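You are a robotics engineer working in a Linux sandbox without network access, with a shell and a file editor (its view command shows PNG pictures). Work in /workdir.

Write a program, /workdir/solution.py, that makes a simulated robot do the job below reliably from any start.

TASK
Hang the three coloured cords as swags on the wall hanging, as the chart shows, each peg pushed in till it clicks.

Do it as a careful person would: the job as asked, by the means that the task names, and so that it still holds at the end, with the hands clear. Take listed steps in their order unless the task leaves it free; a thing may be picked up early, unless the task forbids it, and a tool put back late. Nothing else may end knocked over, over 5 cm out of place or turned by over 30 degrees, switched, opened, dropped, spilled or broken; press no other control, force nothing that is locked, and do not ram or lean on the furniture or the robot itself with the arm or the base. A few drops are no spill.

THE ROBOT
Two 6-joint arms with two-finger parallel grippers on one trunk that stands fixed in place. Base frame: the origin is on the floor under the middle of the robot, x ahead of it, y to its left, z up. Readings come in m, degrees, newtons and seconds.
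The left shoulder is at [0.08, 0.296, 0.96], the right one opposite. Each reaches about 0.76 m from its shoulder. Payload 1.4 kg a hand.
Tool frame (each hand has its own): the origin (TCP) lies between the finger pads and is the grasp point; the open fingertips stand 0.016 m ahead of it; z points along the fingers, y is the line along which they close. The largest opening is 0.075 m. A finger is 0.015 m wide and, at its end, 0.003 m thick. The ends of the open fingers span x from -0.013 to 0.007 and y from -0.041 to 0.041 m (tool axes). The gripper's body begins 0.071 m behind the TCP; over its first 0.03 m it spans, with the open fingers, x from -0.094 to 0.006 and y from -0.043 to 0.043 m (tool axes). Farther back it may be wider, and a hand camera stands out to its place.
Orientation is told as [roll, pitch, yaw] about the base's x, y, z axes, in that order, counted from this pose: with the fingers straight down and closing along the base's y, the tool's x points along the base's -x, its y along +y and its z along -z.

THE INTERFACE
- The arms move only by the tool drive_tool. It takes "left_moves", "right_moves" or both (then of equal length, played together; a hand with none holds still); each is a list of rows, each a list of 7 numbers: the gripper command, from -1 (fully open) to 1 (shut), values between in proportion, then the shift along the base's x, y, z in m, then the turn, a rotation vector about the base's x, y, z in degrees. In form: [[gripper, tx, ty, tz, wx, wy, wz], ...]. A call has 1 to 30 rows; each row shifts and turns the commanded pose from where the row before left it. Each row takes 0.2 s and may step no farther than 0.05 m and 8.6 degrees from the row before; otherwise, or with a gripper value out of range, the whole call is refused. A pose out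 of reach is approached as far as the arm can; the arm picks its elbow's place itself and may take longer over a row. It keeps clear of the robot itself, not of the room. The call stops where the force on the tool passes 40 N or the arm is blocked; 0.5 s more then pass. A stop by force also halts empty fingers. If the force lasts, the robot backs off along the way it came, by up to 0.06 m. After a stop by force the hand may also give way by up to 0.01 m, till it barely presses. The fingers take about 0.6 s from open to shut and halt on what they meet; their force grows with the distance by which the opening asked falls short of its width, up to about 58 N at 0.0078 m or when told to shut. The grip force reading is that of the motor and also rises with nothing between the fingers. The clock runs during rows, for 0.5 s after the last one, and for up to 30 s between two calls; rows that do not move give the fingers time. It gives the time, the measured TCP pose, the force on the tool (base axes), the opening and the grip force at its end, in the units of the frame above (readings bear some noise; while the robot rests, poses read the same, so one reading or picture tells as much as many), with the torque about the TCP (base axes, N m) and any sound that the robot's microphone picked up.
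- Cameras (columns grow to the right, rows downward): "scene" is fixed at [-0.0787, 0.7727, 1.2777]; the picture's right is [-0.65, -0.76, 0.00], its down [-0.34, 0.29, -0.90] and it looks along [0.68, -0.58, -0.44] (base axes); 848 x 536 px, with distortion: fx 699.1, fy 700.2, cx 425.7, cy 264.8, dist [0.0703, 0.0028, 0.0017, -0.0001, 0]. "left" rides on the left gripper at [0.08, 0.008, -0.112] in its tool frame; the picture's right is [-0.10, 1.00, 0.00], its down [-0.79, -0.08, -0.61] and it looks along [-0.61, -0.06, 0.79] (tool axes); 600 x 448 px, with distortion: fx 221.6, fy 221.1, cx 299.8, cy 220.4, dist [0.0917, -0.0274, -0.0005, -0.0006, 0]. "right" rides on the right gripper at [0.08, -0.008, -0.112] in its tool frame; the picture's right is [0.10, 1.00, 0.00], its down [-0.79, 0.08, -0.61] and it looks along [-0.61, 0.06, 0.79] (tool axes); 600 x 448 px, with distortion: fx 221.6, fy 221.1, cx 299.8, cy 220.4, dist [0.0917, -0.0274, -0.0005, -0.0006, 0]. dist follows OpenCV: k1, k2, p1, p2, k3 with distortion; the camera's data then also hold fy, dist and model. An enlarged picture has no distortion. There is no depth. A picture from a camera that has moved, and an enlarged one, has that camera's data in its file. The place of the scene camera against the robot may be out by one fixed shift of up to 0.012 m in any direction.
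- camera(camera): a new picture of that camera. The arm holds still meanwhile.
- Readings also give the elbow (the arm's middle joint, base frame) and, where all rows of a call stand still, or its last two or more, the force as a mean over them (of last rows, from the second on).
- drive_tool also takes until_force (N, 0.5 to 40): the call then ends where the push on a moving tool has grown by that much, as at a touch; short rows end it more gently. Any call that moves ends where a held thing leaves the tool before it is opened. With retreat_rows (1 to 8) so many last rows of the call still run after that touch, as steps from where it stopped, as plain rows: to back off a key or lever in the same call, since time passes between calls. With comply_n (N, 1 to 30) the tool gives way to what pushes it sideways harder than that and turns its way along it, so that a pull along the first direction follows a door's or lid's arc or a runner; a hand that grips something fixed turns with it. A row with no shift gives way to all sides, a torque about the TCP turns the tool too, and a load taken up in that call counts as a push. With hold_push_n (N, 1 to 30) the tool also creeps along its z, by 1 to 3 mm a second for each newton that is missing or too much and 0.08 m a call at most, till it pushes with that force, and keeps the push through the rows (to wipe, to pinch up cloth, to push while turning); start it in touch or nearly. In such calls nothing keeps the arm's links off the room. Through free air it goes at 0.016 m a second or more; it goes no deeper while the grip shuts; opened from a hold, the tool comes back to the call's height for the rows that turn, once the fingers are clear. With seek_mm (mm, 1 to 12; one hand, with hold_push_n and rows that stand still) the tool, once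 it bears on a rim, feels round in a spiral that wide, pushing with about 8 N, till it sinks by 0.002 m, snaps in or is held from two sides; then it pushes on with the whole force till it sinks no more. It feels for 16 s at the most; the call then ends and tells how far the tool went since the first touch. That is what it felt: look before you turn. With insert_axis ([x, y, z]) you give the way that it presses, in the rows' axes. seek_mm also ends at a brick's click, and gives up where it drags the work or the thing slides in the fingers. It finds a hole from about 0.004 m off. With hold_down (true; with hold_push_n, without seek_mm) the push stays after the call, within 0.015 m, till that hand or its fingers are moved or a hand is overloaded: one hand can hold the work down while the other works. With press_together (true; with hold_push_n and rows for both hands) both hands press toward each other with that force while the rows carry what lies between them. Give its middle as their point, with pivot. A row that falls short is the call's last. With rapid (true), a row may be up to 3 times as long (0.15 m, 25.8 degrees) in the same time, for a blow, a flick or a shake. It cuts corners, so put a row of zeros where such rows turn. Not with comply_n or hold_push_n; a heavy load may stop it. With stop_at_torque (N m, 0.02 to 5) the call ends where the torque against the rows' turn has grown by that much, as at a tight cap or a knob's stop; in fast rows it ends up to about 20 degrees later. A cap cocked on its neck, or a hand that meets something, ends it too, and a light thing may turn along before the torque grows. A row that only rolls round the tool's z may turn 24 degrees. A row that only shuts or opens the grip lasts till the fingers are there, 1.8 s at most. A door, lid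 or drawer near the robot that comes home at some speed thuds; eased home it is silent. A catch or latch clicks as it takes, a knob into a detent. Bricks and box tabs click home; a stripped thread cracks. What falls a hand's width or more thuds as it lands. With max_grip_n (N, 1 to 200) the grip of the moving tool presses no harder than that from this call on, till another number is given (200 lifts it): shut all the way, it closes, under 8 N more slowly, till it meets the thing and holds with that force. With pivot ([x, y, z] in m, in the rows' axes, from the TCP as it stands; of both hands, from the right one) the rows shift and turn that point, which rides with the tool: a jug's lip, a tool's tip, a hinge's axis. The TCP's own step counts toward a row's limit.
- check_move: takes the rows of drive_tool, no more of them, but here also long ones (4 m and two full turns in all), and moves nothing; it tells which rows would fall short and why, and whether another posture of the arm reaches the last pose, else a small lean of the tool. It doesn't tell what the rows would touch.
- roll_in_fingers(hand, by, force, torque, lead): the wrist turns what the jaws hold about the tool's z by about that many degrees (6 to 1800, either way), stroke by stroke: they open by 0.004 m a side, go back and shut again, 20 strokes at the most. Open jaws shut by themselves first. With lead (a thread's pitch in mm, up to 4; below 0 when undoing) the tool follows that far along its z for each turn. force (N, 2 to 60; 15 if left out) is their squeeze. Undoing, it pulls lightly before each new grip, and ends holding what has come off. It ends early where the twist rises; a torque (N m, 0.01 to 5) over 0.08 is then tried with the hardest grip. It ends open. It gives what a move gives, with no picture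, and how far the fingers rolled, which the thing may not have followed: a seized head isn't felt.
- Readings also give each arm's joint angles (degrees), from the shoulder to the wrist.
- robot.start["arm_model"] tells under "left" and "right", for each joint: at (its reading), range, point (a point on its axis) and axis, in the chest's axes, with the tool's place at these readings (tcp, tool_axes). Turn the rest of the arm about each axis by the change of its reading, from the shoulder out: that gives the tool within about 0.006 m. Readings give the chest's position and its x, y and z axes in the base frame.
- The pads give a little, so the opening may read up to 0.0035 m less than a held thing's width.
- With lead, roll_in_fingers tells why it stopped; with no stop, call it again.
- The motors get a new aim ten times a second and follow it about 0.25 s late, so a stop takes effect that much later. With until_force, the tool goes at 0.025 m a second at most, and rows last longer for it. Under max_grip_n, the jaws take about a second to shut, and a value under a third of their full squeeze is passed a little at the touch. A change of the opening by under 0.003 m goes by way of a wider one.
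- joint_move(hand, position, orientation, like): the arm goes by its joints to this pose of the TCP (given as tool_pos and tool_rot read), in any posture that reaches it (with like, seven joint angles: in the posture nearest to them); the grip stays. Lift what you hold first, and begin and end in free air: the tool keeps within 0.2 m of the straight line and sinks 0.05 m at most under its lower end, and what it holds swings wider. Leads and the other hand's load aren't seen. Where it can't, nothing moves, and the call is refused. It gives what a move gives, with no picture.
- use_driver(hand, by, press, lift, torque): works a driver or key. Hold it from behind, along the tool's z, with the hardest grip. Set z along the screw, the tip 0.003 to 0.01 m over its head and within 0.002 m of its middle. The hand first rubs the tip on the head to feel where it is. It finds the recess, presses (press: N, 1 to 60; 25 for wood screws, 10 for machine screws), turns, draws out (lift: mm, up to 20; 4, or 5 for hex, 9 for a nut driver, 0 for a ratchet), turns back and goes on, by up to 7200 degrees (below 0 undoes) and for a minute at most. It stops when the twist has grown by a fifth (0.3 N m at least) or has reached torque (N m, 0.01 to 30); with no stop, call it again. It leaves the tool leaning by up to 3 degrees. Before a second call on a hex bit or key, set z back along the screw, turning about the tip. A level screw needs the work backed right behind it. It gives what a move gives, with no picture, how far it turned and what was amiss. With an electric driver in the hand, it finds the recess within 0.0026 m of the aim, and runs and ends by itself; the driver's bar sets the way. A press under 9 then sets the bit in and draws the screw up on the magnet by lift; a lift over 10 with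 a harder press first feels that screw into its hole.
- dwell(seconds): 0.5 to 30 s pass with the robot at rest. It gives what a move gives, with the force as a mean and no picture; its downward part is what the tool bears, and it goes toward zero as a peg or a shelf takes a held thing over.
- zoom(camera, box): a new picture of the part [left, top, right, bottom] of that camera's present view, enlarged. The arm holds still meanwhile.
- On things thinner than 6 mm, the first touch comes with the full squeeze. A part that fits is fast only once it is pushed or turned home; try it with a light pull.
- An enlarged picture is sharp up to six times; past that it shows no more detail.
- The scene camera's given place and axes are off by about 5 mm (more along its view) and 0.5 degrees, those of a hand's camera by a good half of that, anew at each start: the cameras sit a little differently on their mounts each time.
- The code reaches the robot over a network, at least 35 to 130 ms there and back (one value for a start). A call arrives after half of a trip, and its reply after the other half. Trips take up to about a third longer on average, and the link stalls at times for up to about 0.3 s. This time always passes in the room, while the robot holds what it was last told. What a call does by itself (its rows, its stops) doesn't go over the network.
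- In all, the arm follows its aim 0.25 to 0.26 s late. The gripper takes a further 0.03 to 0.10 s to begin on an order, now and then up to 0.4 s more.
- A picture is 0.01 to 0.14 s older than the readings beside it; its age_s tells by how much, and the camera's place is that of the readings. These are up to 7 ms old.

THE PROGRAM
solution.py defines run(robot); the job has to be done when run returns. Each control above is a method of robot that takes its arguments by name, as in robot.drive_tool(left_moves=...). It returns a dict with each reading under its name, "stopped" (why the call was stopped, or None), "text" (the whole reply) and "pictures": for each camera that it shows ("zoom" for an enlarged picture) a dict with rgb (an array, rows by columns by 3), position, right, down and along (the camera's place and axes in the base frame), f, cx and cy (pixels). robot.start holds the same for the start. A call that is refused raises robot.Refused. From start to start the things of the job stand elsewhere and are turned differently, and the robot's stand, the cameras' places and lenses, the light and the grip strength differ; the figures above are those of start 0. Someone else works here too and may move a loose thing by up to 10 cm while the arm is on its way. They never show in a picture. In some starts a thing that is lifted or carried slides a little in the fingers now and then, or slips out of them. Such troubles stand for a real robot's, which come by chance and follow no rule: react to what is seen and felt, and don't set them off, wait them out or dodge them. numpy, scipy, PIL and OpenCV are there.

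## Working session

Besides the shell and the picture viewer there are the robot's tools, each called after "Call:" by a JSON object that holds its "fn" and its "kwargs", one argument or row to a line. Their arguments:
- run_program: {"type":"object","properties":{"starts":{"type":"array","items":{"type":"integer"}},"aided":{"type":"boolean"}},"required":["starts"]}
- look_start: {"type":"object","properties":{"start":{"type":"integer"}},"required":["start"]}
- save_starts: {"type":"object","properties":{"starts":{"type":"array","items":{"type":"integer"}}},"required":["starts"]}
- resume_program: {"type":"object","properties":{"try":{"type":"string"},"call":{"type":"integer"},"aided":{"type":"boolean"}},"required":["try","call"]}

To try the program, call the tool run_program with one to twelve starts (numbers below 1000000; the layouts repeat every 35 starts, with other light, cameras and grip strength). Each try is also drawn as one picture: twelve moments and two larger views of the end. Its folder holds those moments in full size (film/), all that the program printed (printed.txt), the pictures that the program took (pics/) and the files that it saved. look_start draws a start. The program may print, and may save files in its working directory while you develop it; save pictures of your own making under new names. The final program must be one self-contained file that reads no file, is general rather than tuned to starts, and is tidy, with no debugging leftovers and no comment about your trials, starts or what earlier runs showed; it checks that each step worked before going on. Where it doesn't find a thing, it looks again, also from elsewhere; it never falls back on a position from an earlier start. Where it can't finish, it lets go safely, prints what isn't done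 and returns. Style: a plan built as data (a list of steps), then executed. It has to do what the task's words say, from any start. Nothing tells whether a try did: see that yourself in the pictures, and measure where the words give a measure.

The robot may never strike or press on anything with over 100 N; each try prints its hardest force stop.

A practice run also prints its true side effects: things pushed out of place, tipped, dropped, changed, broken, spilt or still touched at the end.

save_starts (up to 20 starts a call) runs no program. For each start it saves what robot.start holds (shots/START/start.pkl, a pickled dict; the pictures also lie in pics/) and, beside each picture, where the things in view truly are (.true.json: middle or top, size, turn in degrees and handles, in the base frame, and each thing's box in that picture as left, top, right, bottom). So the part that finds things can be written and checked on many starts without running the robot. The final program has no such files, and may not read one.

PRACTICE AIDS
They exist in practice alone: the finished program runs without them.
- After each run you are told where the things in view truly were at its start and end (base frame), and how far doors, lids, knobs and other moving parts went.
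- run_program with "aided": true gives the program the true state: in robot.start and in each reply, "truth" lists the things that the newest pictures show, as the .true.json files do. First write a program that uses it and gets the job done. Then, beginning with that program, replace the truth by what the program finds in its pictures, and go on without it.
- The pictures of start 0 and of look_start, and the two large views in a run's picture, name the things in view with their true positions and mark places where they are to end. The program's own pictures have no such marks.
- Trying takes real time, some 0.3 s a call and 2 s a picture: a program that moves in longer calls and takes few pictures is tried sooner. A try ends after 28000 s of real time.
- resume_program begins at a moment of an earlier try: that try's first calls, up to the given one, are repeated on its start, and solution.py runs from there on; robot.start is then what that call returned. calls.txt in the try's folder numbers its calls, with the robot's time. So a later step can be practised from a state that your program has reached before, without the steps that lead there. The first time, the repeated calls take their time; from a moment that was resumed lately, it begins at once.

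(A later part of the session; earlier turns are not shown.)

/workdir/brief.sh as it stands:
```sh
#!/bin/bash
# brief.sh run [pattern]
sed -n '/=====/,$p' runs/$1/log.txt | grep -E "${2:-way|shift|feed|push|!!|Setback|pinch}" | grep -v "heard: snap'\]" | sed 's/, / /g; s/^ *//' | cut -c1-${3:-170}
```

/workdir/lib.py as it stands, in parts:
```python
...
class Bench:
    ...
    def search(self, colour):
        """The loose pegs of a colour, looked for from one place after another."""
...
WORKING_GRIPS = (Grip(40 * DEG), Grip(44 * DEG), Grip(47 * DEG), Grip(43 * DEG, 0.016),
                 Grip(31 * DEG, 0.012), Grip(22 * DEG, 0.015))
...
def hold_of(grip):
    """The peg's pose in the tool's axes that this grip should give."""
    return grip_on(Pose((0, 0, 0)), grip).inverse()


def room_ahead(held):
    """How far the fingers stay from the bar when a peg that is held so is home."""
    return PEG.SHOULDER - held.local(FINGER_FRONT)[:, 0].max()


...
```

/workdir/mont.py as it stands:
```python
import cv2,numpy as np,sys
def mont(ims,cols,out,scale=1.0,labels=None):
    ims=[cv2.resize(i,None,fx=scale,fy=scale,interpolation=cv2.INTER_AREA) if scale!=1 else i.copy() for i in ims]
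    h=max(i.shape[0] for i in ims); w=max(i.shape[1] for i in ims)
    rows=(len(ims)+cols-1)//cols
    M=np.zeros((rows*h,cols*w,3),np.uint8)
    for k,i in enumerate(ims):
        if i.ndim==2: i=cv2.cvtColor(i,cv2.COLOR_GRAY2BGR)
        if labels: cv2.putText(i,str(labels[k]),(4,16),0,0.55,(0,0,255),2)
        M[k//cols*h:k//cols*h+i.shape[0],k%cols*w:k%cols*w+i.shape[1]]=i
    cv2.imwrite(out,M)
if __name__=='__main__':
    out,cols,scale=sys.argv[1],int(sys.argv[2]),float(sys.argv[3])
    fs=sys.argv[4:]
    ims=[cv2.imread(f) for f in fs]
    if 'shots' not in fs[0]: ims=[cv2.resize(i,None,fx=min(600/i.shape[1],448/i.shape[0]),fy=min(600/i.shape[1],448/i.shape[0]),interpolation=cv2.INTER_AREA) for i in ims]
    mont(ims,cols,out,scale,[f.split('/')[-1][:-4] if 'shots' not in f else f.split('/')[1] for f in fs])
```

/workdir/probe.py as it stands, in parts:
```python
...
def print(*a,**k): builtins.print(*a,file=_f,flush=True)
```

Call:
{"fn": "run_program", "kwargs": {
  "starts": [120,156,192,228,264,301,337,373],
  "aided": true
}}

```text
start 120: the program ran to its end; ended at 413 s after 290 calls; force stops 0; side effects: none; picture: runs/022_start120/film.png
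truly, at the start (base frame, m): orange swag cord middle [0.515, 0.27, 0.725]; orange cord peg middle [0.577, 0.324, 0.73], turned -80.0 degrees; orange cord peg middle [0.591, 0.241, 0.73], turned -80.0 degrees; green swag cord middle [0.547, -0.221, 0.728]; green cord peg middle [0.599, -0.191, 0.73], turned -110.0 degrees; green cord peg middle [0.57, -0.27, 0.73], turned -110.0 degrees; yellow swag cord middle [0.422, -0.427, 0.724]; yellow cord peg middle [0.488, -0.338, 0.73], turned -74.0 degrees; yellow cord peg middle [0.526, -0.468, 0.73], turned -74.0 degrees
truly, at the end (base frame, m): orange swag cord middle [0.395, 0.05, 0.811]; orange cord peg middle [0.457, 0.114, 0.825], turned -90.0 degrees; orange cord peg middle [0.457, -0.018, 0.825], turned -90.0 degrees; green swag cord middle [0.417, -0.131, 0.823]; green cord peg middle [0.457, -0.062, 0.825], turned -90.0 degrees; green cord peg middle [0.457, -0.194, 0.825], turned -90.0 degrees; yellow swag cord middle [0.386, -0.042, 0.809]; yellow cord peg middle [0.457, 0.07, 0.825], turned -90.0 degrees; yellow cord peg middle [0.457, -0.15, 0.825], turned -90.0 degrees; brown kit mailer left inner wall middle [0.455, -0.643, 0.721], turned to 0.0 degrees (shut 90.0, open 0.0); brown kit mailer left front ear middle [0.373, -0.716, 0.721], turned to -0.0 degrees (shut 90.0, open 0.0); brown kit mailer left wall top middle [0.455, -0.675, 0.721], turned to 0.0 degrees (shut 90.0, open 0.0); bead tin middle [0.535, -0.56, 0.73], turned -90.0 degrees; brown kit mailer left outer wall middle [0.455, -0.707, 0.721], turned to -0.0 degrees (shut 90.0, open 0.0)
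truly, parts that move: brown kit mailer left inner wall turns from 90 (shut) to 0 (open) degrees: 0 at the start, 0 to 0 on the way, 0 at the end; brown kit mailer left front ear turns from 90 (shut) to 0 (open) degrees: -0 at the start, -0 to -0 on the way, -0 at the end; brown kit mailer left wall top turns from 90 (shut) to 0 (open) degrees: 0 at the start, 0 to 0 on the way, 0 at the end; brown kit mailer left outer wall turns from 90 (shut) to 0 (open) degrees: -0 at the start, -0 to -0 on the way, -0 at the end; brown kit mailer left back ear turns from 90 (shut) to 0 (open) degrees: 0 at the start, 0 to 0 on the way, 0 at the end; brown kit mailer left lid wing turns from 90 (shut) to 0 (open) degrees: 0 at the start, 0 to 0 on the way, 0 at the end
All three swags hang, and every peg has clicked.

start 156: the program ran to its end; ended at 405 s after 271 calls; force stops 0; side effects: none; picture: runs/022_start156/film.png
truly, at the start (base frame, m): orange swag cord middle [0.331, 0.499, 0.725]; orange cord peg middle [0.381, 0.563, 0.73], turned -69.0 degrees; orange cord peg middle [0.411, 0.485, 0.73], turned -69.0 degrees; green swag cord middle [0.528, -0.1, 0.725]; green cord peg middle [0.606, -0.089, 0.73], turned -111.0 degrees; green cord peg middle [0.576, -0.167, 0.73], turned -111.0 degrees; yellow swag cord middle [0.374, -0.118, 0.724]; yellow cord peg middle [0.483, -0.099, 0.73], turned -118.0 degrees; yellow cord peg middle [0.42, -0.219, 0.73], turned -118.0 degrees; brown kit mailer left front ear middle [0.373, -0.466, 0.721], turned to -0.0 degrees (shut 90.0, open 0.0); brown kit mailer left inner wall middle [0.455, -0.393, 0.721], turned to 0.0 degrees (shut 90.0, open 0.0); brown kit mailer left wall top middle [0.455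, -0.425, 0.721], turned to 0.0 degrees (shut 90.0, open 0.0); brown kit mailer left outer wall middle [0.455, -0.457, 0.721], turned to -0.0 degrees (shut 90.0, open 0.0); brown kit mailer front wall middle [0.372, -0.58, 0.721], turned to 0.0 degrees (shut 90.0, open 0.0); brown kit mailer middle [0.455, -0.58, 0.721], turned -90.0 degrees; bead tin middle [0.535, -0.31, 0.73], turned -90.0 degrees
truly, at the end (base frame, m): orange swag cord middle [0.394, 0.3, 0.811]; orange cord peg middle [0.457, 0.364, 0.825], turned -90.0 degrees; orange cord peg middle [0.457, 0.232, 0.825], turned -90.0 degrees; green swag cord middle [0.395, 0.123, 0.811]; green cord peg middle [0.457, 0.188, 0.825], turned -90.0 degrees; green cord peg middle [0.457, 0.056, 0.825], turned -90.0 degrees; yellow swag cord middle [0.385, 0.212, 0.811]; yellow cord peg middle [0.457, 0.32, 0.825], turned -90.0 degrees; yellow cord peg middle [0.457, 0.1, 0.825], turned -91.0 degrees; brown kit mailer left front ear middle [0.373, -0.466, 0.721], turned to -0.0 degrees (shut 90.0, open 0.0); brown kit mailer front wall middle [0.372, -0.58, 0.721], turned to 0.0 degrees (shut 90.0, open 0.0); brown kit mailer left outer wall middle [0.455, -0.457, 0.721], turned to -0.0 degrees (shut 90.0, open 0.0); brown kit mailer left wall top middle [0.455, -0.425, 0.721], turned to 0.0 degrees (shut 90.0, open 0.0); brown kit mailer middle [0.455, -0.58, 0.721], turned -90.0 degrees; brown kit mailer left inner wall middle [0.455, -0.393, 0.721], turned to 0.0 degrees (shut 90.0, open 0.0); brown kit mailer right front ear middle [0.373, -0.694, 0.721], turned to -0.0 degrees (shut 90.0, open 0.0)
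truly, parts that move: brown kit mailer left front ear turns from 90 (shut) to 0 (open) degrees: -0 at the start, -0 to -0 on the way, -0 at the end; brown kit mailer left inner wall turns from 90 (shut) to 0 (open) degrees: 0 at the start, 0 to 0 on the way, 0 at the end; brown kit mailer left wall top turns from 90 (shut) to 0 (open) degrees: 0 at the start, 0 to 0 on the way, 0 at the end; brown kit mailer left outer wall turns from 90 (shut) to 0 (open) degrees: -0 at the start, -0 to -0 on the way, -0 at the end; brown kit mailer front wall turns from 90 (shut) to 0 (open) degrees: 0 at the start, 0 to 0 on the way, 0 at the end; brown kit mailer right front ear turns from 90 (shut) to 0 (open) degrees: -0 at the start, -0 to -0 on the way, -0 at the end; brown kit mailer left back ear turns from 90 (shut) to 0 (open) degrees: 0 at the start, 0 to 0 on the way, 0 at the end; brown kit mailer left lid wing turns from 90 (shut) to 0 (open) degrees: 0 at the start, 0 to 0 on the way, 0 at the end
All three swags hang, and every peg has clicked.

start 192: the program ran to its end; ended at 373 s after 257 calls; force stops 0; side effects: none; picture: runs/022_start192/film.png
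truly, at the start (base frame, m): orange swag cord middle [0.395, 0.245, 0.725]; orange cord peg middle [0.44, 0.314, 0.73], turned -64.0 degrees; orange cord peg middle [0.477, 0.238, 0.73], turned -64.0 degrees; green swag cord middle [0.539, -0.293, 0.725]; green cord peg middle [0.604, -0.241, 0.73], turned -83.0 degrees; green cord peg middle [0.614, -0.325, 0.73], turned -83.0 degrees; yellow swag cord middle [0.402, -0.383, 0.724]; yellow cord peg middle [0.489, -0.313, 0.73], turned -89.0 degrees; yellow cord peg middle [0.492, -0.449, 0.73], turned -89.0 degrees; brown kit mailer left front ear middle [0.373, -0.716, 0.721], turned to -0.0 degrees (shut 90.0, open 0.0); brown kit mailer left inner wall middle [0.455, -0.643, 0.721], turned to 0.0 degrees (shut 90.0, open 0.0); brown kit mailer left wall top middle [0.455, -0.675, 0.721], turned to 0.0 degrees (shut 90.0, open 0.0); bead tin middle [0.535, -0.56, 0.73], turned -90.0 degrees; brown kit mailer left outer wall middle [0.455, -0.707, 0.721], turned to -0.0 degrees (shut 90.0, open 0.0)
truly, at the end (base frame, m): orange swag cord middle [0.395, 0.05, 0.811]; orange cord peg middle [0.457, 0.114, 0.825], turned -90.0 degrees; orange cord peg middle [0.457, -0.018, 0.825], turned -90.0 degrees; green swag cord middle [0.394, -0.131, 0.812]; green cord peg middle [0.457, -0.062, 0.825], turned -90.0 degrees; green cord peg middle [0.457, -0.194, 0.825], turned -90.0 degrees; yellow swag cord middle [0.385, -0.042, 0.811]; yellow cord peg middle [0.457, 0.07, 0.825], turned -90.0 degrees; yellow cord peg middle [0.457, -0.15, 0.825], turned -90.0 degrees; brown kit mailer left inner wall middle [0.455, -0.643, 0.721], turned to 0.0 degrees (shut 90.0, open 0.0); bead tin middle [0.535, -0.56, 0.73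], turned -90.0 degrees; brown kit mailer left front ear middle [0.373, -0.716, 0.721], turned to -0.0 degrees (shut 90.0, open 0.0); brown kit mailer left wall top middle [0.455, -0.675, 0.721], turned to 0.0 degrees (shut 90.0, open 0.0); brown kit mailer left outer wall middle [0.455, -0.707, 0.721], turned to -0.0 degrees (shut 90.0, open 0.0)
truly, parts that move: brown kit mailer left front ear turns from 90 (shut) to 0 (open) degrees: -0 at the start, -0 to -0 on the way, -0 at the end; brown kit mailer left inner wall turns from 90 (shut) to 0 (open) degrees: 0 at the start, 0 to 0 on the way, 0 at the end; brown kit mailer left wall top turns from 90 (shut) to 0 (open) degrees: 0 at the start, 0 to 0 on the way, 0 at the end; brown kit mailer left outer wall turns from 90 (shut) to 0 (open) degrees: -0 at the start, -0 to -0 on the way, -0 at the end; brown kit mailer left back ear turns from 90 (shut) to 0 (open) degrees: 0 at the start, 0 to 0 on the way, 0 at the end; brown kit mailer left lid wing turns from 90 (shut) to 0 (open) degrees: 0 at the start, 0 to 0 on the way, 0 at the end
All three swags hang, and every peg has clicked.

start 228: the program ran to its end; ended at 398 s after 268 calls; force stops 0; side effects: none; picture: runs/022_start228/film.png
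truly, at the start (base frame, m): orange swag cord middle [0.386, 0.464, 0.725]; orange cord peg middle [0.42, 0.538, 0.73], turned -56.0 degrees; orange cord peg middle [0.468, 0.468, 0.73], turned -56.0 degrees; green swag cord middle [0.592, -0.112, 0.725]; green cord peg middle [0.667, -0.08, 0.73], turned -98.0 degrees; green cord peg middle [0.655, -0.163, 0.73], turned -98.0 degrees; yellow swag cord middle [0.326, -0.213, 0.724]; yellow cord peg middle [0.384, -0.119, 0.73], turned -69.0 degrees; yellow cord peg middle [0.432, -0.246, 0.73], turned -69.0 degrees; brown kit mailer left front ear middle [0.373, -0.516, 0.721], turned to -0.0 degrees (shut 90.0, open 0.0); brown kit mailer left inner wall middle [0.455, -0.443, 0.721], turned to 0.0 degrees (shut 90.0, open 0.0); brown kit mailer left wall top middle [0.455, -0.475, 0.721], turned to 0.0 degrees (shut 90.0, open 0.0); brown kit mailer left outer wall middle [0.455, -0.507, 0.721], turned to -0.0 degrees (shut 90.0, open 0.0); brown kit mailer front wall middle [0.372, -0.63, 0.721], turned to 0.0 degrees (shut 90.0, open 0.0); bead tin middle [0.535, -0.36, 0.73], turned -90.0 degrees; brown kit mailer left back ear middle [0.537, -0.516, 0.721], turned to 0.0 degrees (shut 90.0, open 0.0)
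truly, at the end (base frame, m): orange swag cord middle [0.394, 0.25, 0.811]; orange cord peg middle [0.457, 0.314, 0.825], turned -90.0 degrees; orange cord peg middle [0.457, 0.182, 0.825], turned -90.0 degrees; green swag cord middle [0.394, 0.07, 0.811]; green cord peg middle [0.457, 0.138, 0.825], turned -90.0 degrees; green cord peg middle [0.457, 0.006, 0.825], turned -90.0 degrees; yellow swag cord middle [0.385, 0.162, 0.811]; yellow cord peg middle [0.457, 0.27, 0.825], turned -90.0 degrees; yellow cord peg middle [0.457, 0.05, 0.825], turned -90.0 degrees; brown kit mailer left front ear middle [0.373, -0.516, 0.721], turned to -0.0 degrees (shut 90.0, open 0.0); brown kit mailer left wall top middle [0.455, -0.475, 0.721], turned to 0.0 degrees (shut 90.0, open 0.0); brown kit mailer left outer wall middle [0.455, -0.507, 0.721], turned to -0.0 degrees (shut 90.0, open 0.0); brown kit mailer left inner wall middle [0.455, -0.443, 0.721], turned to 0.0 degrees (shut 90.0, open 0.0); brown kit mailer front wall middle [0.372, -0.63, 0.721], turned to 0.0 degrees (shut 90.0, open 0.0); brown kit mailer middle [0.455, -0.63, 0.721], turned -90.0 degrees; brown kit mailer left back ear middle [0.537, -0.516, 0.721], turned to 0.0 degrees (shut 90.0, open 0.0)
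truly, parts that move: brown kit mailer left front ear turns from 90 (shut) to 0 (open) degrees: -0 at the start, -0 to -0 on the way, -0 at the end; brown kit mailer left inner wall turns from 90 (shut) to 0 (open) degrees: 0 at the start, 0 to 0 on the way, 0 at the end; brown kit mailer left wall top turns from 90 (shut) to 0 (open) degrees: 0 at the start, 0 to 0 on the way, 0 at the end; brown kit mailer left outer wall turns from 90 (shut) to 0 (open) degrees: -0 at the start, -0 to -0 on the way, -0 at the end; brown kit mailer front wall turns from 90 (shut) to 0 (open) degrees: 0 at the start, 0 to 0 on the way, 0 at the end; brown kit mailer left back ear turns from 90 (shut) to 0 (open) degrees: 0 at the start, 0 to 0 on the way, 0 at the end; brown kit mailer left lid wing turns from 90 (shut) to 0 (open) degrees: 0 at the start, 0 to 0 on the way, 0 at the end
All three swags hang, and every peg has clicked.

start 264: the program ran to its end; ended at 371 s after 260 calls; force stops 0; side effects: none; picture: runs/022_start264/film.png
truly, at the start (base frame, m): orange swag cord middle [0.343, 0.448, 0.725]; orange cord peg middle [0.405, 0.501, 0.73], turned -81.0 degrees; orange cord peg middle [0.419, 0.418, 0.73], turned -81.0 degrees; green swag cord middle [0.539, -0.102, 0.725]; green cord peg middle [0.619, -0.105, 0.73], turned -122.0 degrees; green cord peg middle [0.575, -0.176, 0.73], turned -122.0 degrees; yellow swag cord middle [0.416, -0.172, 0.724]; yellow cord peg middle [0.496, -0.095, 0.73], turned -84.0 degrees; yellow cord peg middle [0.511, -0.231, 0.73], turned -84.0 degrees; brown kit mailer left front ear middle [0.373, -0.466, 0.721], turned to -0.0 degrees (shut 90.0, open 0.0); brown kit mailer left wall top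 middle [0.455, -0.425, 0.721], turned to 0.0 degrees (shut 90.0, open 0.0); brown kit mailer left inner wall middle [0.455, -0.393, 0.721], turned to 0.0 degrees (shut 90.0, open 0.0); brown kit mailer left outer wall middle [0.455, -0.457, 0.721], turned to -0.0 degrees (shut 90.0, open 0.0); brown kit mailer front wall middle [0.372, -0.58, 0.721], turned to 0.0 degrees (shut 90.0, open 0.0); brown kit mailer middle [0.455, -0.58, 0.721], turned -90.0 degrees; brown kit mailer left back ear middle [0.537, -0.466, 0.721], turned to 0.0 degrees (shut 90.0, open 0.0)
truly, at the end (base frame, m): orange swag cord middle [0.395, 0.296, 0.811]; orange cord peg middle [0.457, 0.364, 0.825], turned -90.0 degrees; orange cord peg middle [0.457, 0.232, 0.825], turned -90.0 degrees; green swag cord middle [0.395, 0.122, 0.811]; green cord peg middle [0.457, 0.188, 0.825], turned -90.0 degrees; green cord peg middle [0.457, 0.056, 0.825], turned -90.0 degrees; yellow swag cord middle [0.385, 0.212, 0.811]; yellow cord peg middle [0.457, 0.32, 0.825], turned -90.0 degrees; yellow cord peg middle [0.457, 0.1, 0.825], turned -90.0 degrees; brown kit mailer left front ear middle [0.373, -0.466, 0.721], turned to -0.0 degrees (shut 90.0, open 0.0); brown kit mailer front wall middle [0.372, -0.58, 0.721], turned to 0.0 degrees (shut 90.0, open 0.0); brown kit mailer left outer wall middle [0.455, -0.457, 0.721], turned to -0.0 degrees (shut 90.0, open 0.0); brown kit mailer left wall top middle [0.455, -0.425, 0.721], turned to 0.0 degrees (shut 90.0, open 0.0); brown kit mailer middle [0.455, -0.58, 0.721], turned -90.0 degrees; brown kit mailer left inner wall middle [0.455, -0.393, 0.721], turned to 0.0 degrees (shut 90.0, open 0.0); brown kit mailer right front ear middle [0.373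, -0.694, 0.721], turned to -0.0 degrees (shut 90.0, open 0.0)
truly, parts that move: brown kit mailer left front ear turns from 90 (shut) to 0 (open) degrees: -0 at the start, -0 to -0 on the way, -0 at the end; brown kit mailer left wall top turns from 90 (shut) to 0 (open) degrees: 0 at the start, 0 to 0 on the way, 0 at the end; brown kit mailer left inner wall turns from 90 (shut) to 0 (open) degrees: 0 at the start, 0 to 0 on the way, 0 at the end; brown kit mailer left outer wall turns from 90 (shut) to 0 (open) degrees: -0 at the start, -0 to -0 on the way, -0 at the end; brown kit mailer front wall turns from 90 (shut) to 0 (open) degrees: 0 at the start, 0 to 0 on the way, 0 at the end; brown kit mailer left back ear turns from 90 (shut) to 0 (open) degrees: 0 at the start, 0 to 0 on the way, 0 at the end; brown kit mailer right front ear turns from 90 (shut) to 0 (open) degrees: -0 at the start, -0 to -0 on the way, -0 at the end; brown kit mailer left lid wing turns from 90 (shut) to 0 (open) degrees: 0 at the start, 0 to 0 on the way, 0 at the end
All three swags hang, and every peg has clicked.

start 301: the program ran to its end; ended at 370 s after 253 calls; force stops 0; side effects: none; picture: runs/022_start301/film.png
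truly, at the start (base frame, m): orange swag cord middle [0.358, 0.293, 0.725]; orange cord peg middle [0.434, 0.323, 0.73], turned -99.0 degrees; orange cord peg middle [0.421, 0.24, 0.73], turned -99.0 degrees; green swag cord middle [0.652, -0.198, 0.725]; green cord peg middle [0.719, -0.246, 0.73], turned -94.0 degrees; yellow swag cord middle [0.493, -0.204, 0.729]; yellow cord peg middle [0.571, -0.12, 0.73], turned -83.0 degrees; yellow cord peg middle [0.588, -0.255, 0.73], turned -83.0 degrees; brown kit mailer left front ear middle [0.373, -0.616, 0.721], turned to -0.0 degrees (shut 90.0, open 0.0); brown kit mailer left inner wall middle [0.455, -0.543, 0.721], turned to 0.0 degrees (shut 90.0, open 0.0); brown kit mailer left wall top middle [0.455, -0.575, 0.721], turned to 0.0 degrees (shut 90.0, open 0.0); brown kit mailer left outer wall middle [0.455, -0.607, 0.721], turned to -0.0 degrees (shut 90.0, open 0.0); bead tin middle [0.535, -0.46, 0.73], turned -90.0 degrees; brown kit mailer front wall middle [0.372, -0.73, 0.721], turned to 0.0 degrees (shut 90.0, open 0.0); brown kit mailer left back ear middle [0.537, -0.616, 0.721], turned to 0.0 degrees (shut 90.0, open 0.0); brown kit mailer middle [0.455, -0.73, 0.721], turned -90.0 degrees
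truly, at the end (base frame, m): orange swag cord middle [0.393, 0.15, 0.813]; orange cord peg middle [0.457, 0.214, 0.825], turned -90.0 degrees; orange cord peg middle [0.457, 0.082, 0.825], turned -90.0 degrees; green swag cord middle [0.394, -0.03, 0.812]; green cord peg middle [0.457, 0.038, 0.825], turned -90.0 degrees; green cord peg middle [0.457, -0.094, 0.825], turned -90.0 degrees; yellow swag cord middle [0.386, 0.058, 0.814]; yellow cord peg middle [0.457, 0.17, 0.825], turned -89.0 degrees; yellow cord peg middle [0.457, -0.05, 0.825], turned -90.0 degrees; brown kit mailer left front ear middle [0.373, -0.616, 0.721], turned to -0.0 degrees (shut 90.0, open 0.0); brown kit mailer left inner wall middle [0.455, -0.543, 0.721], turned to 0.0 degrees (shut 90.0, open 0.0); brown kit mailer left wall top middle [0.455, -0.575, 0.721], turned to 0.0 degrees (shut 90.0, open 0.0); brown kit mailer left outer wall middle [0.455, -0.607, 0.721], turned to -0.0 degrees (shut 90.0, open 0.0); bead tin middle [0.535, -0.46, 0.73], turned -90.0 degrees; brown kit mailer front wall middle [0.372, -0.73, 0.721], turned to 0.0 degrees (shut 90.0, open 0.0); brown kit mailer left back ear middle [0.537, -0.616, 0.721], turned to 0.0 degrees (shut 90.0, open 0.0)
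truly, parts that move: brown kit mailer left front ear turns from 90 (shut) to 0 (open) degrees: -0 at the start, -0 to -0 on the way, -0 at the end; brown kit mailer left inner wall turns from 90 (shut) to 0 (open) degrees: 0 at the start, 0 to 0 on the way, 0 at the end; brown kit mailer left wall top turns from 90 (shut) to 0 (open) degrees: 0 at the start, 0 to 0 on the way, 0 at the end; brown kit mailer left outer wall turns from 90 (shut) to 0 (open) degrees: -0 at the start, -0 to -0 on the way, -0 at the end; brown kit mailer front wall turns from 90 (shut) to 0 (open) degrees: 0 at the start, 0 to 0 on the way, 0 at the end; brown kit mailer left back ear turns from 90 (shut) to 0 (open) degrees: 0 at the start, 0 to 0 on the way, 0 at the end; brown kit mailer left lid wing turns from 90 (shut) to 0 (open) degrees: 0 at the start, 0 to 0 on the way, 0 at the end
All three swags hang, and every peg has clicked.

start 337: the program ran to its end; ended at 386 s after 263 calls; force stops 0; side effects: none; picture: runs/022_start337/film.png
truly, at the start (base frame, m): orange swag cord middle [0.458, 0.495, 0.725]; orange cord peg middle [0.539, 0.487, 0.73], turned -127.0 degrees; orange cord peg middle [0.489, 0.42, 0.73], turned -127.0 degrees; green swag cord middle [0.577, -0.137, 0.725]; green cord peg middle [0.651, -0.104, 0.73], turned -97.0 degrees; green cord peg middle [0.641, -0.187, 0.73], turned -97.0 degrees; yellow swag cord middle [0.359, -0.135, 0.724]; yellow cord peg middle [0.469, -0.116, 0.73], turned -118.0 degrees; yellow cord peg middle [0.406, -0.237, 0.73], turned -118.0 degrees; brown kit mailer left front ear middle [0.373, -0.516, 0.721], turned to -0.0 degrees (shut 90.0, open 0.0); brown kit mailer left inner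 wall middle [0.455, -0.443, 0.721], turned to 0.0 degrees (shut 90.0, open 0.0); brown kit mailer left wall top middle [0.455, -0.475, 0.721], turned to 0.0 degrees (shut 90.0, open 0.0); brown kit mailer left outer wall middle [0.455, -0.507, 0.721], turned to -0.0 degrees (shut 90.0, open 0.0); brown kit mailer front wall middle [0.372, -0.63, 0.721], turned to 0.0 degrees (shut 90.0, open 0.0); bead tin middle [0.535, -0.36, 0.73], turned -90.0 degrees; brown kit mailer middle [0.455, -0.63, 0.721], turned -90.0 degrees
truly, at the end (base frame, m): orange swag cord middle [0.394, 0.25, 0.811]; orange cord peg middle [0.457, 0.314, 0.825], turned -90.0 degrees; orange cord peg middle [0.457, 0.182, 0.825], turned -89.0 degrees; green swag cord middle [0.395, 0.071, 0.811]; green cord peg middle [0.457, 0.138, 0.825], turned -90.0 degrees; green cord peg middle [0.457, 0.006, 0.825], turned -90.0 degrees; yellow swag cord middle [0.385, 0.162, 0.811]; yellow cord peg middle [0.457, 0.27, 0.825], turned -90.0 degrees; yellow cord peg middle [0.457, 0.05, 0.825], turned -90.0 degrees; brown kit mailer left front ear middle [0.373, -0.516, 0.721], turned to -0.0 degrees (shut 90.0, open 0.0); brown kit mailer front wall middle [0.372, -0.63, 0.721], turned to 0.0 degrees (shut 90.0, open 0.0); brown kit mailer left outer wall middle [0.455, -0.507, 0.721], turned to -0.0 degrees (shut 90.0, open 0.0); brown kit mailer left wall top middle [0.455, -0.475, 0.721], turned to 0.0 degrees (shut 90.0, open 0.0); brown kit mailer left inner wall middle [0.455, -0.443, 0.721], turned to 0.0 degrees (shut 90.0, open 0.0); brown kit mailer middle [0.455, -0.63, 0.721], turned -90.0 degrees; brown kit mailer right front ear middle [0.373, -0.744, 0.721], turned to -0.0 degrees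 (shut 90.0, open 0.0)
truly, parts that move: brown kit mailer left front ear turns from 90 (shut) to 0 (open) degrees: -0 at the start, -0 to -0 on the way, -0 at the end; brown kit mailer left inner wall turns from 90 (shut) to 0 (open) degrees: 0 at the start, 0 to 0 on the way, 0 at the end; brown kit mailer left wall top turns from 90 (shut) to 0 (open) degrees: 0 at the start, 0 to 0 on the way, 0 at the end; brown kit mailer left outer wall turns from 90 (shut) to 0 (open) degrees: -0 at the start, -0 to -0 on the way, -0 at the end; brown kit mailer front wall turns from 90 (shut) to 0 (open) degrees: 0 at the start, 0 to 0 on the way, 0 at the end; brown kit mailer left back ear turns from 90 (shut) to 0 (open) degrees: 0 at the start, 0 to 0 on the way, 0 at the end; brown kit mailer right front ear turns from 90 (shut) to 0 (open) degrees: -0 at the start, -0 to -0 on the way, -0 at the end; brown kit mailer left lid wing turns from 90 (shut) to 0 (open) degrees: 0 at the start, 0 to 0 on the way, 0 at the end
All three swags hang, and every peg has clicked.

start 373: the program ran to its end; ended at 627 s after 505 calls; force stops 0; side effects: none; picture: runs/022_start373/film.png
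truly, at the start (base frame, m): orange swag cord middle [0.523, 0.273, 0.725]; orange cord peg middle [0.585, 0.326, 0.73], turned -80.0 degrees; orange cord peg middle [0.6, 0.244, 0.73], turned -80.0 degrees; green swag cord middle [0.607, -0.338, 0.725]; green cord peg middle [0.687, -0.323, 0.73], turned -110.0 degrees; green cord peg middle [0.658, -0.402, 0.73], turned -110.0 degrees; yellow swag cord middle [0.469, -0.236, 0.731]; yellow cord peg middle [0.576, -0.196, 0.73], turned -126.0 degrees; yellow cord peg middle [0.495, -0.305, 0.73], turned -126.0 degrees; brown kit mailer left inner wall middle [0.455, -0.643, 0.721], turned to 0.0 degrees (shut 90.0, open 0.0); brown kit mailer left front ear middle [0.373, -0.716, 0.721], turned to -0.0 degrees (shut 90.0, open 0.0); brown kit mailer left wall top middle [0.455, -0.675, 0.721], turned to 0.0 degrees (shut 90.0, open 0.0); bead tin middle [0.535, -0.56, 0.73], turned -90.0 degrees; brown kit mailer left outer wall middle [0.455, -0.707, 0.721], turned to -0.0 degrees (shut 90.0, open 0.0)
truly, at the end (base frame, m): orange swag cord middle [0.394, 0.05, 0.813]; orange cord peg middle [0.457, 0.114, 0.825], turned -90.0 degrees; orange cord peg middle [0.457, -0.018, 0.825], turned -90.0 degrees; green swag cord middle [0.394, -0.13, 0.811]; green cord peg middle [0.457, -0.062, 0.825], turned -90.0 degrees; green cord peg middle [0.457, -0.194, 0.825], turned -90.0 degrees; yellow swag cord middle [0.359, -0.135, 0.79]; yellow cord peg middle [0.354, -0.045, 0.73], turned -65.0 degrees; yellow cord peg middle [0.457, -0.15, 0.825], turned -90.0 degrees; brown kit mailer left inner wall middle [0.455, -0.643, 0.721], turned to 0.0 degrees (shut 90.0, open 0.0); bead tin middle [0.535, -0.56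, 0.73], turned -90.0 degrees; brown kit mailer left wall top middle [0.455, -0.675, 0.721], turned to 0.0 degrees (shut 90.0, open 0.0); brown kit mailer left front ear middle [0.373, -0.716, 0.721], turned to -0.0 degrees (shut 90.0, open 0.0); brown kit mailer left outer wall middle [0.455, -0.707, 0.721], turned to -0.0 degrees (shut 90.0, open 0.0)
truly, parts that move: brown kit mailer left inner wall turns from 90 (shut) to 0 (open) degrees: 0 at the start, 0 to 0 on the way, 0 at the end; brown kit mailer left front ear turns from 90 (shut) to 0 (open) degrees: -0 at the start, -0 to -0 on the way, -0 at the end; brown kit mailer left wall top turns from 90 (shut) to 0 (open) degrees: 0 at the start, 0 to 0 on the way, 0 at the end; brown kit mailer left outer wall turns from 90 (shut) to 0 (open) degrees: -0 at the start, -0 to -0 on the way, -0 at the end; brown kit mailer left lid wing turns from 90 (shut) to 0 (open) degrees: 0 at the start, 0 to 0 on the way, 0 at the end; brown kit mailer left back ear turns from 90 (shut) to 0 (open) degrees: 0 at the start, 0 to 0 on the way, 0 at the end
hang the second end of the yellow cord: no loose yellow peg is to be seen
hang the second end of the yellow cord: no loose yellow peg is to be seen
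hang the second end of the yellow cord: no loose yellow peg is to be seen
hang the second end of the yellow cord: no loose yellow peg is to be seen
hang the second end of the yellow cord: no loose yellow peg is to be seen
hang the second end of the yellow cord: no loose yellow peg is to be seen
check the swags: no loose yellow peg is to be seen
check the swags: no loose yellow peg is to be seen
Not done: hang the second end of the yellow cord; check the swags
```

```bash
cd /workdir && sed -n '/second end of the yellow/,$p' runs/022_start373/log.txt | head -12 | sed 's/, / /g' | cut -c1-170; ./brief.sh 022_start120 'way|shift|!!' 150; cat cords.py | head -40
```

```text
===== hang the second end of the yellow cord
214 likely [('y' 329 -51) ('o' 527 24) ('y' 525 -162) ('g' 460 -22) ('g' 536 -40) ('o' 540 218) ('y' 436 -163) ('g' 444 -234) ('o' 275 99) ('g' 524 -212) ('o' 450 -75) ('
215 peg ([334.6 -49.6 710.2] [110.8 4.0]) moved [-2.3 -5.6 -16.9] [-18.5 -1.2 -17.7] q 0.21 green truth y [-19.4 -4.6 -19.8] 25.0 90
216 peg ([444.9 -167.2 729.3] [-164.5 1.2]) moved [-9.2 4.0 2.1] [3.7 -0.6 19.5] q 0.16 yellow truth y [-12.1 -17.2 -95.7] 0.0 90
218 likely [('y' 330 -53) ('g' 526 -44) ('y' 513 -167) ('g' 464 -19) ('o' 528 20) ('g' 506 -237) ('y' 448 -150) ('o' 460 187) ('g' 450 -84) ('g' 477 -243) ('g' 444 -240) 
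219 peg ([335.4 -48.0 704.8] [108.6 -0.9]) moved [1.8 -7.1 -22.4] [-16.4 2.6 -11.2] q 0.22 yellow truth y [-18.6 -3.0 -25.2] 25.0 90
220 peg ([448.0 -149.8 718.9] [88.2 4.9]) moved [0.2 0.3 -8.2] [4.9 -4.3 16.4] q 0.34 yellow truth y [-9.0 0.2 -106.1] 0.0 90
223 likely [('o' 460 66) ('o' 525 15) ('o' 462 140) ('o' 411 3) ('y' 654 25) ('o' 439 14)]
224 peg ([654.9 35.1 722.7] [-30.6 2.9]) moved [-7.1 7.0 -4.5] [-7.8 -4.1 17.2] q 0.23 yellow truth o [197.9 53.1 -102.3] 0.0 90
227 likely [('y' 527 -104) ('o' 591 -647) ('g' 521 -170) ('y' 479 -139) ('y' 464 -78) ('y' 459 -193) ('o' 263 -167) ('o' 255 -255) ('o' 249 -320) ('o' 447 -258)]
228 peg ([484.1 -145.9 739.9] [31.3 -4.0]) moved [4.4 -7.7 12.8] [-9.9 2.0 23.6] q 0.28 orange truth y [27.1 4.1 -85.1] 0.0 90
229 peg ([458.4 -93.0 720.8] [84.8 0.4]) moved [-15.8 3.1 -6.3] [-24.7 -1.4 4.6] q 0.26 yellow truth g [1.4 -31.0 -104.2] 0.0 90
25 37s way 0.02 left 1 [111.6 363.4 -98.1] 11 40
63 101s way 0.02 left 4 [-81.7 65.2 -91.3] -46 40
104 152s way inf left 8 [100.9 -224.4 -96.8] -19 40
104 152s shift right 8 [100.9 -224.4 -96.8] -19 [130.0 -260.0 -96.8] 1 [0.0 0.0 0.0] 20 20
122 177s way 0.01 right 8 [128.5 -252.6 -95.0] 21 40
183 258s way 0.54 right 5 [-81.9 -95.5 -93.3] 68 40
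217 305s way 0.29 right 7 [55.6 -424.0 -94.7] 17 40
253 367s way 0.03 right 2 [-101.9 -7.0 -94.2] 14 40
!! PRINT 290 All three swags hang and every peg has clicked.
import pickle,sys,glob,numpy as np
r=sys.argv[1]
for n in sys.argv[2:]:
    f=sorted(glob.glob(f'runs/{r}/views/[0-9]*.pkl'))[-1] if n=='last' else f'runs/{r}/views/{int(n):03d}.pkl'
    for t in pickle.load(open(f,'rb'))['truth']:
        if 'swag cord' in t['name'] and t['top_z']>0.75: print(n,t['name'][0],t['centre'],t['corners'],t['top_z'])
        elif 'peg' in t['name'] and t['centre'][2]>0.8: print('     ',t['name'][0],t['centre'],t['yaw'],t['tilt'])
        elif 'swag' in t['name'] and 'cord' not in t['name'] and n=='last': print(t)
```

```bash
cd /workdir && ls runs/022_start120/film | tr '\n' ' '; L=$(ls runs/022_start120/film/* | tail -2); python3 mont.py v/m.png 2 0.9 runs/022_start373/views/214.png runs/022_start373/views/215.png $L; python3 cords.py 022_start120 217; sed -n '/first end of the green/,/second end of the green/p' runs/022_start120/log.txt | sed -n '/way 0.01/,$p' | sed 's/, / /g' | cut -c1-200
```

```text
00_0s.png 01_27s.png 02_48s.png 03_76s.png 04_97s.png 05_124s.png 06_147s.png 07_188s.png 08_236s.png 09_295s.png 10_350s.png 11_413s.png 217 o [0.394, 0.05, 0.814] [[0.434, 0.114, 0.825], [0.385, 0.097, 0.812], [0.387, 0.004, 0.811], [0.434, -0.018, 0.825]] 0.825
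      o [0.457, 0.114, 0.825] -90.0 90
      o [0.457, -0.018, 0.825] -91.0 90
217 g [0.419, -0.132, 0.825] [[0.434, -0.062, 0.825], [0.42, -0.067, 0.826], [0.42, -0.189, 0.823], [0.434, -0.194, 0.825]] 0.84
      g [0.457, -0.062, 0.825] -90.0 90
      g [0.457, -0.194, 0.825] -90.0 90
   122 177s way 0.01 right 8 [128.5 -252.6 -95.0] 21 40
124 peg ([599.6 -284.5 723.8] [20.9 0.2]) moved [1.1 -2.9 -1.9] [0.9 -0.2 -0.1] q 0.76 green truth g [0.6 13.5 -6.2] 20.0 90
   126 186s landed [1.0 0.2 3.5] [0.2 -0.1 1.0]
129 peg ([599.8 -284.5 724.1] [20.9 0.4]) moved [0.2 -0.1 0.3] [0.1 -0.1 -0.1] q 0.73 green truth g [0.8 13.5 -5.9] 20.0 90
   129 188s grip miss [1.8 0.2 0.3] [-0.1 0.6 0.3]
132 held ([596.1 -283.7 748.4] [19.7 0.5]) moved [-0.4 -0.1 0.5] [-1.2 -0.9 -1.2] q 0.74 green truth g [1.1 14.3 -5.6] 19.0 90
137 held ([427.6 -186.1 805.4] [2.0 -0.7]) moved [-0.2 0.4 0.2] [0.3 0.3 0.6] q 0.64 green truth g [-1.4 8.9 -6.6] 1.0 90
   138 208s likeness (1.0 1.0)
   138 208s hole [-0.0 2.0 -2.9]
   148 221s feed [-11.9 0.7 -1.2] [-8.8 -0.1 -0.7] [-5.7 -0.0 0.8] [-2.4 0.0 0.8] [-1.1 -0.6 1.0] [0.8 -0.6 1.0] [4.9 -0.5 0.7] [5.8 -0.7 0.8] [6.7 -0.7 0.6]
   151 225s push 3 7.4  5 7.9  relaxed [6.6 -0.1 0.9]
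155 held ([433.9 -184.3 804.0] [1.2 0.2]) moved [0.5 0.1 -0.2] [-0.0 -0.1 0.2] q 0.67 green truth g [-2.1 9.7 -6.0] 0.0 91
   156 229s likeness (1.0 1.0)
   156 229s hole [0.0 -0.0 -0.7]
   161 236s feed [-11.0 0.6 1.0] [-8.6 -0.4 -0.1] [-7.5 -0.0 -0.2] [-7.3 -0.3 -0.3]
   !! 165 drive_tool ['heard: snap']
   167 247s push 3 -6.1  5 -3.2  7 3.1  9 9.7 * 11 10.5 * relaxed [7.5 -0.2 1.3]
===== hang the second end of the green cord
```

View /workdir/v/m.png

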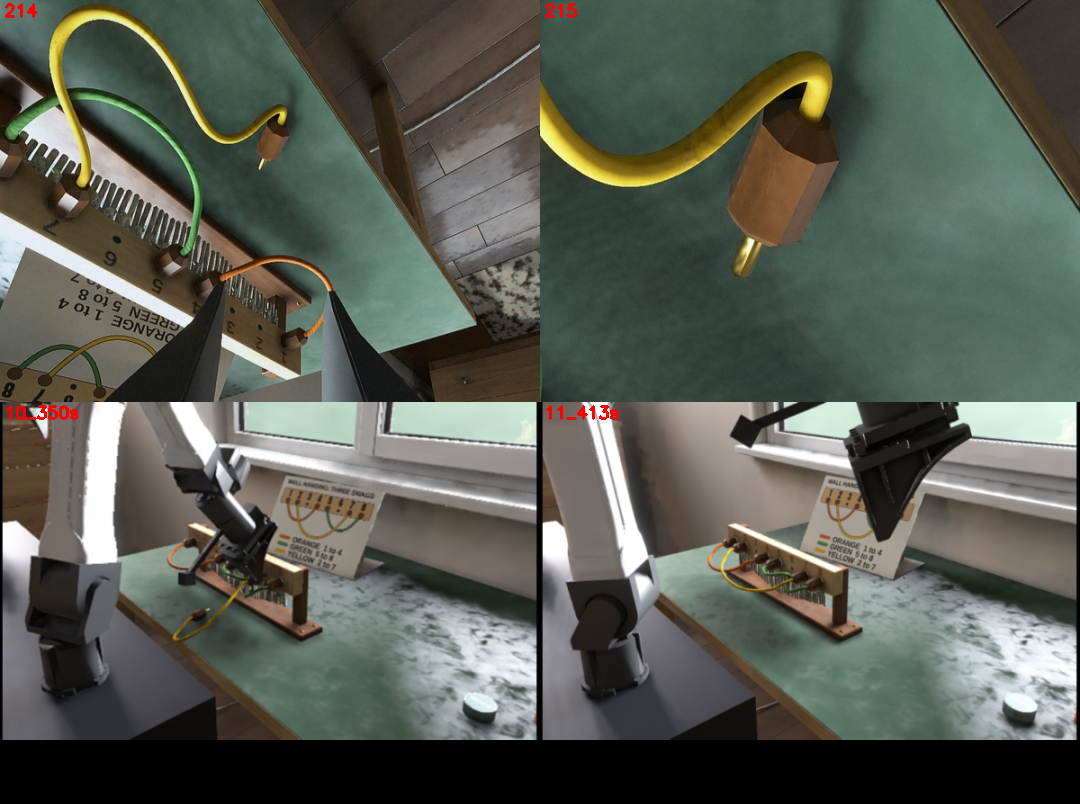

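```bash
cd /workdir && grep -n "likely" runs/022_start120/log.txt | cut -c1-60; V=runs/022_start120/views; ls $V/*.png | sed 's/.*\///; s/.png//' | tr '\n' ' '
```

```text
23:23 likely [('o', 573, 250), ('o', 556, 332), ('o', 464, 2
39:62 likely [('o', 383, 30), ('o', 373, 123), ('o', 542, 92
54:94 likely [('o', 424, 23), ('o', 538, 49), ('o', 466, 182
55:97 likely [('y', 527, -453), ('y', 488, -324), ('g', 562,
59:102 likely [('y', 567, -256), ('g', 569, -178), ('g', 499
68:120 likely [('g', 599, -286), ('g', 582, -205), ('g', 492
89:171 likely [('o', 269, 143), ('g', 454, -183), ('g', 464,
94:177 likely [('o', 499, 248), ('o', 409, 88), ('g', 382, -
96:180 likely [('y', 484, -326), ('-', 410, 112), ('g', 476,
114:215 likely [('y', 529, -455), ('y', 491, -324), ('o', 65
130:252 likely [('y', 363, -41), ('y', 464, -105), ('y', 263
003 005 007 009 011 014 016 018 020 023 024 025 027 032 035 041 042 062 063 065 068 071 075 076 094 097 098 099 100 102 103 104 106 111 120 121 122 124 129 132 137 138 155 156 171 172 173 174 175 177 178 180 181 182 183 185 190 193 197 198 215 216 217 219 224 227 234 235 252 253 255 258 261 265 266 283 284 285 286 287 288 289 
```

```bash
cd /workdir && V=runs/022_start120/views; python3 mont.py v/m.png 3 0.66 $V/102.png $V/120.png $V/171.png $V/172.png $V/180.png $V/252.png; python3 -c "
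import json,glob
d=json.load(open(glob.glob('start0/pics/*scene*.true.json')[0] if glob.glob('start0/pics/*scene*.true.json') else glob.glob('shots/0/pics/*scene*.true.json')[0]))
d=d if isinstance(d,list) else d.get('things',d)
for t in d:
    if 'swag' in t['name']: print(t); break
"
```

```text
{'name': 'orange swag cord', 'centre': [0.477, 0.506, 0.725], 'corners': [[0.459, 0.539, 0.723], [0.454, 0.476, 0.723], [0.521, 0.461, 0.73], [0.527, 0.544, 0.73]], 'top_z': 0.73, 'box': [212, 435, 310, 511]}
```

View /workdir/v/m.png

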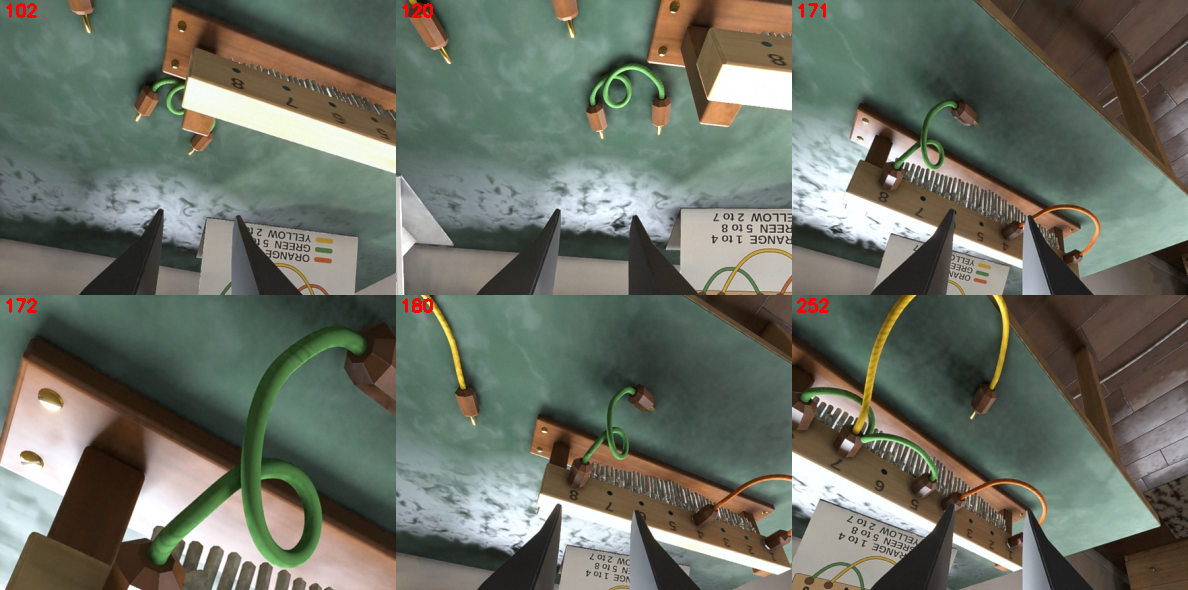

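```bash
cd /workdir && cat > slides.py <<'EOF'
import re,glob,sys,numpy as np
n=0;tot=0
for f in sorted(glob.glob('runs/*/log.txt')):
    if int(f[5:8])<int(sys.argv[1]): continue
    first=True
    for l in open(f):
        if 'grip miss' in l: first=True
        m=re.search(r'^(\d+) held .* moved (\[.*?\]) (\[.*?\]) q ([\d.]+)',l)
        if m and float(m[4])>0.45:
            d,a=eval(m[2]),eval(m[3]); tot+=1
            if np.linalg.norm(d)>(5 if first else 2.5) or np.abs(a[1:]).max()>(9 if first else 5): print(f[5:-8],m[1],'first' if first else 'later',d,a,m[4])
            first=False
print(tot)
EOF
python3 slides.py 14; python3 - <<'EOF'
import sys; sys.path.insert(0,'/workdir')
from lib import *
print([round(room_ahead(hold_of(g))*1000,1) for g in WORKING_GRIPS])
EOF
grep -h "push " runs/022*/log.txt | grep -v '\*' | cut -c1-120; grep -c "push " runs/022*/log.txt | tr '\n' ' '; cat dev.py | head -40
```

```text
014_start5 222 first [-20.3, -0.4, 1.3] [-3.6, -0.6, 5.3] 0.66
014_start5 246 first [-10.2, -0.1, 5.4] [0.7, -17.8, 0.6] 0.66
020_start48 195 later [-1.1, 0.0, 1.1] [-0.4, -8.3, 0.3] 0.71
020_start75 175 first [-14.7, -0.2, -2.8] [-5.3, -25.5, 1.2] 0.63
020_start75 192 first [-16.0, 0.2, -3.9] [0.2, -13.6, -0.5] 0.58
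020_start75 229 first [-9.0, -0.1, -3.5] [0.9, -17.8, -0.6] 0.46
020_start75 251 first [-7.3, -0.3, 2.2] [0.2, -4.2, 0.2] 0.61
022_start120 193 first [1.2, 0.1, -0.4] [12.4, -17.8, -1.4] 0.69
409
[np.float64(6.8), np.float64(8.7), np.float64(8.6), np.float64(14.8), np.float64(4.8), np.float64(3.8)]
   151 225s push 3 7.4  5 7.9  relaxed [6.6, -0.1, 0.9]
runs/022_start120/log.txt:7 runs/022_start156/log.txt:6 runs/022_start192/log.txt:6 runs/022_start228/log.txt:6 runs/022_start264/log.txt:6 runs/022_start301/log.txt:6 runs/022_start337/log.txt:6 runs/022_start373/log.txt:5 import numpy as np, cv2, json, pickle, glob
from scipy.spatial.transform import Rotation as Rot
from scipy.optimize import least_squares
from mont import mont
np.set_printoptions(precision=4,suppress=True,linewidth=160)
def loadpic(path):
    p=json.load(open(path[:-4]+'.json'))
    for k in ('position','right','down','along','dist'):
        if k in p: p[k]=np.array(p[k],float)
    p['rgb']=cv2.imread(path)[:,:,::-1].copy()
    return p
def start(s): return pickle.load(open(f'/workdir/shots/{s}/start.pkl','rb'))
def KD(p): return np.array([[p['f'],0,p['cx']],[0,p.get('fy',p['f']),p['cy']],[0,0,1]]),np.array(p.get('dist',np.zeros(5)),float)
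def ray(p,uv):
    K,D=KD(p); n=cv2.undistortPoints(np.array(uv,float).reshape(-1,1,2),K,D).reshape(-1,2)
    d=n[:,:1]*p['right']+n[:,1:]*p['down']+p['along']; return d/np.linalg.norm(d,axis=1,keepdims=True)
def atz(p,uv,z):
    d=ray(p,uv); return p['position']+d*((z-p['position'][2])/d[:,2:])
def proj(p,X):
    K,D=KD(p); Q=(np.array(X,float).reshape(-1,3)-p['position'])@np.array([p['right'],p['down'],p['along']]).T
    return cv2.projectPoints(Q,np.zeros(3),np.zeros(3),K,D)[0].reshape(-1,2)
def drawpeg(im,v,pose,col=(0,255,255),held=False):
    from lib import PEG
    pts,_,sh,_=PEG.seen_from(pose.local(v.camera.p)[None],PEG.dense,held)
    for u in v.project(pose.world(pts[0,sh[0]])):
        if v.shows(u): im[int(round(u[1])),int(round(u[0]))]=col; im[int(round(u[1]))+1,int(round(u[0]))]=col
def bgr(v): return v.rgb[:,:,::-1].astype(np.uint8).copy()
def crop(im,c,r,out=300):
    M=np.array([[out/2/r,0,out/2-c[0]*out/2/r],[0,out/2/r,out/2-c[1]*out/2/r]]); return cv2.warpAffine(im,M,(out,out))
def loadview(run,n):
    import lib
    d=pickle.load(open(f'/workdir/runs/{run}/views/{n:03d}.pkl','rb')); rgb=cv2.imread(f'/workdir/runs/{run}/views/{n:03d}.png')[:,:,::-1]
    v=lib.View(dict(rgb=rgb,position=d['p'],right=d['R'][:,0],down=d['R'][:,1],along=d['R'][:,2],f=d['f'],cx=d['c'][0],cy=d['c'][1])); v.d=d; return v
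def calls(run): return pickle.load(open(f'/workdir/runs/{run}/views/calls.pkl','rb'))
```

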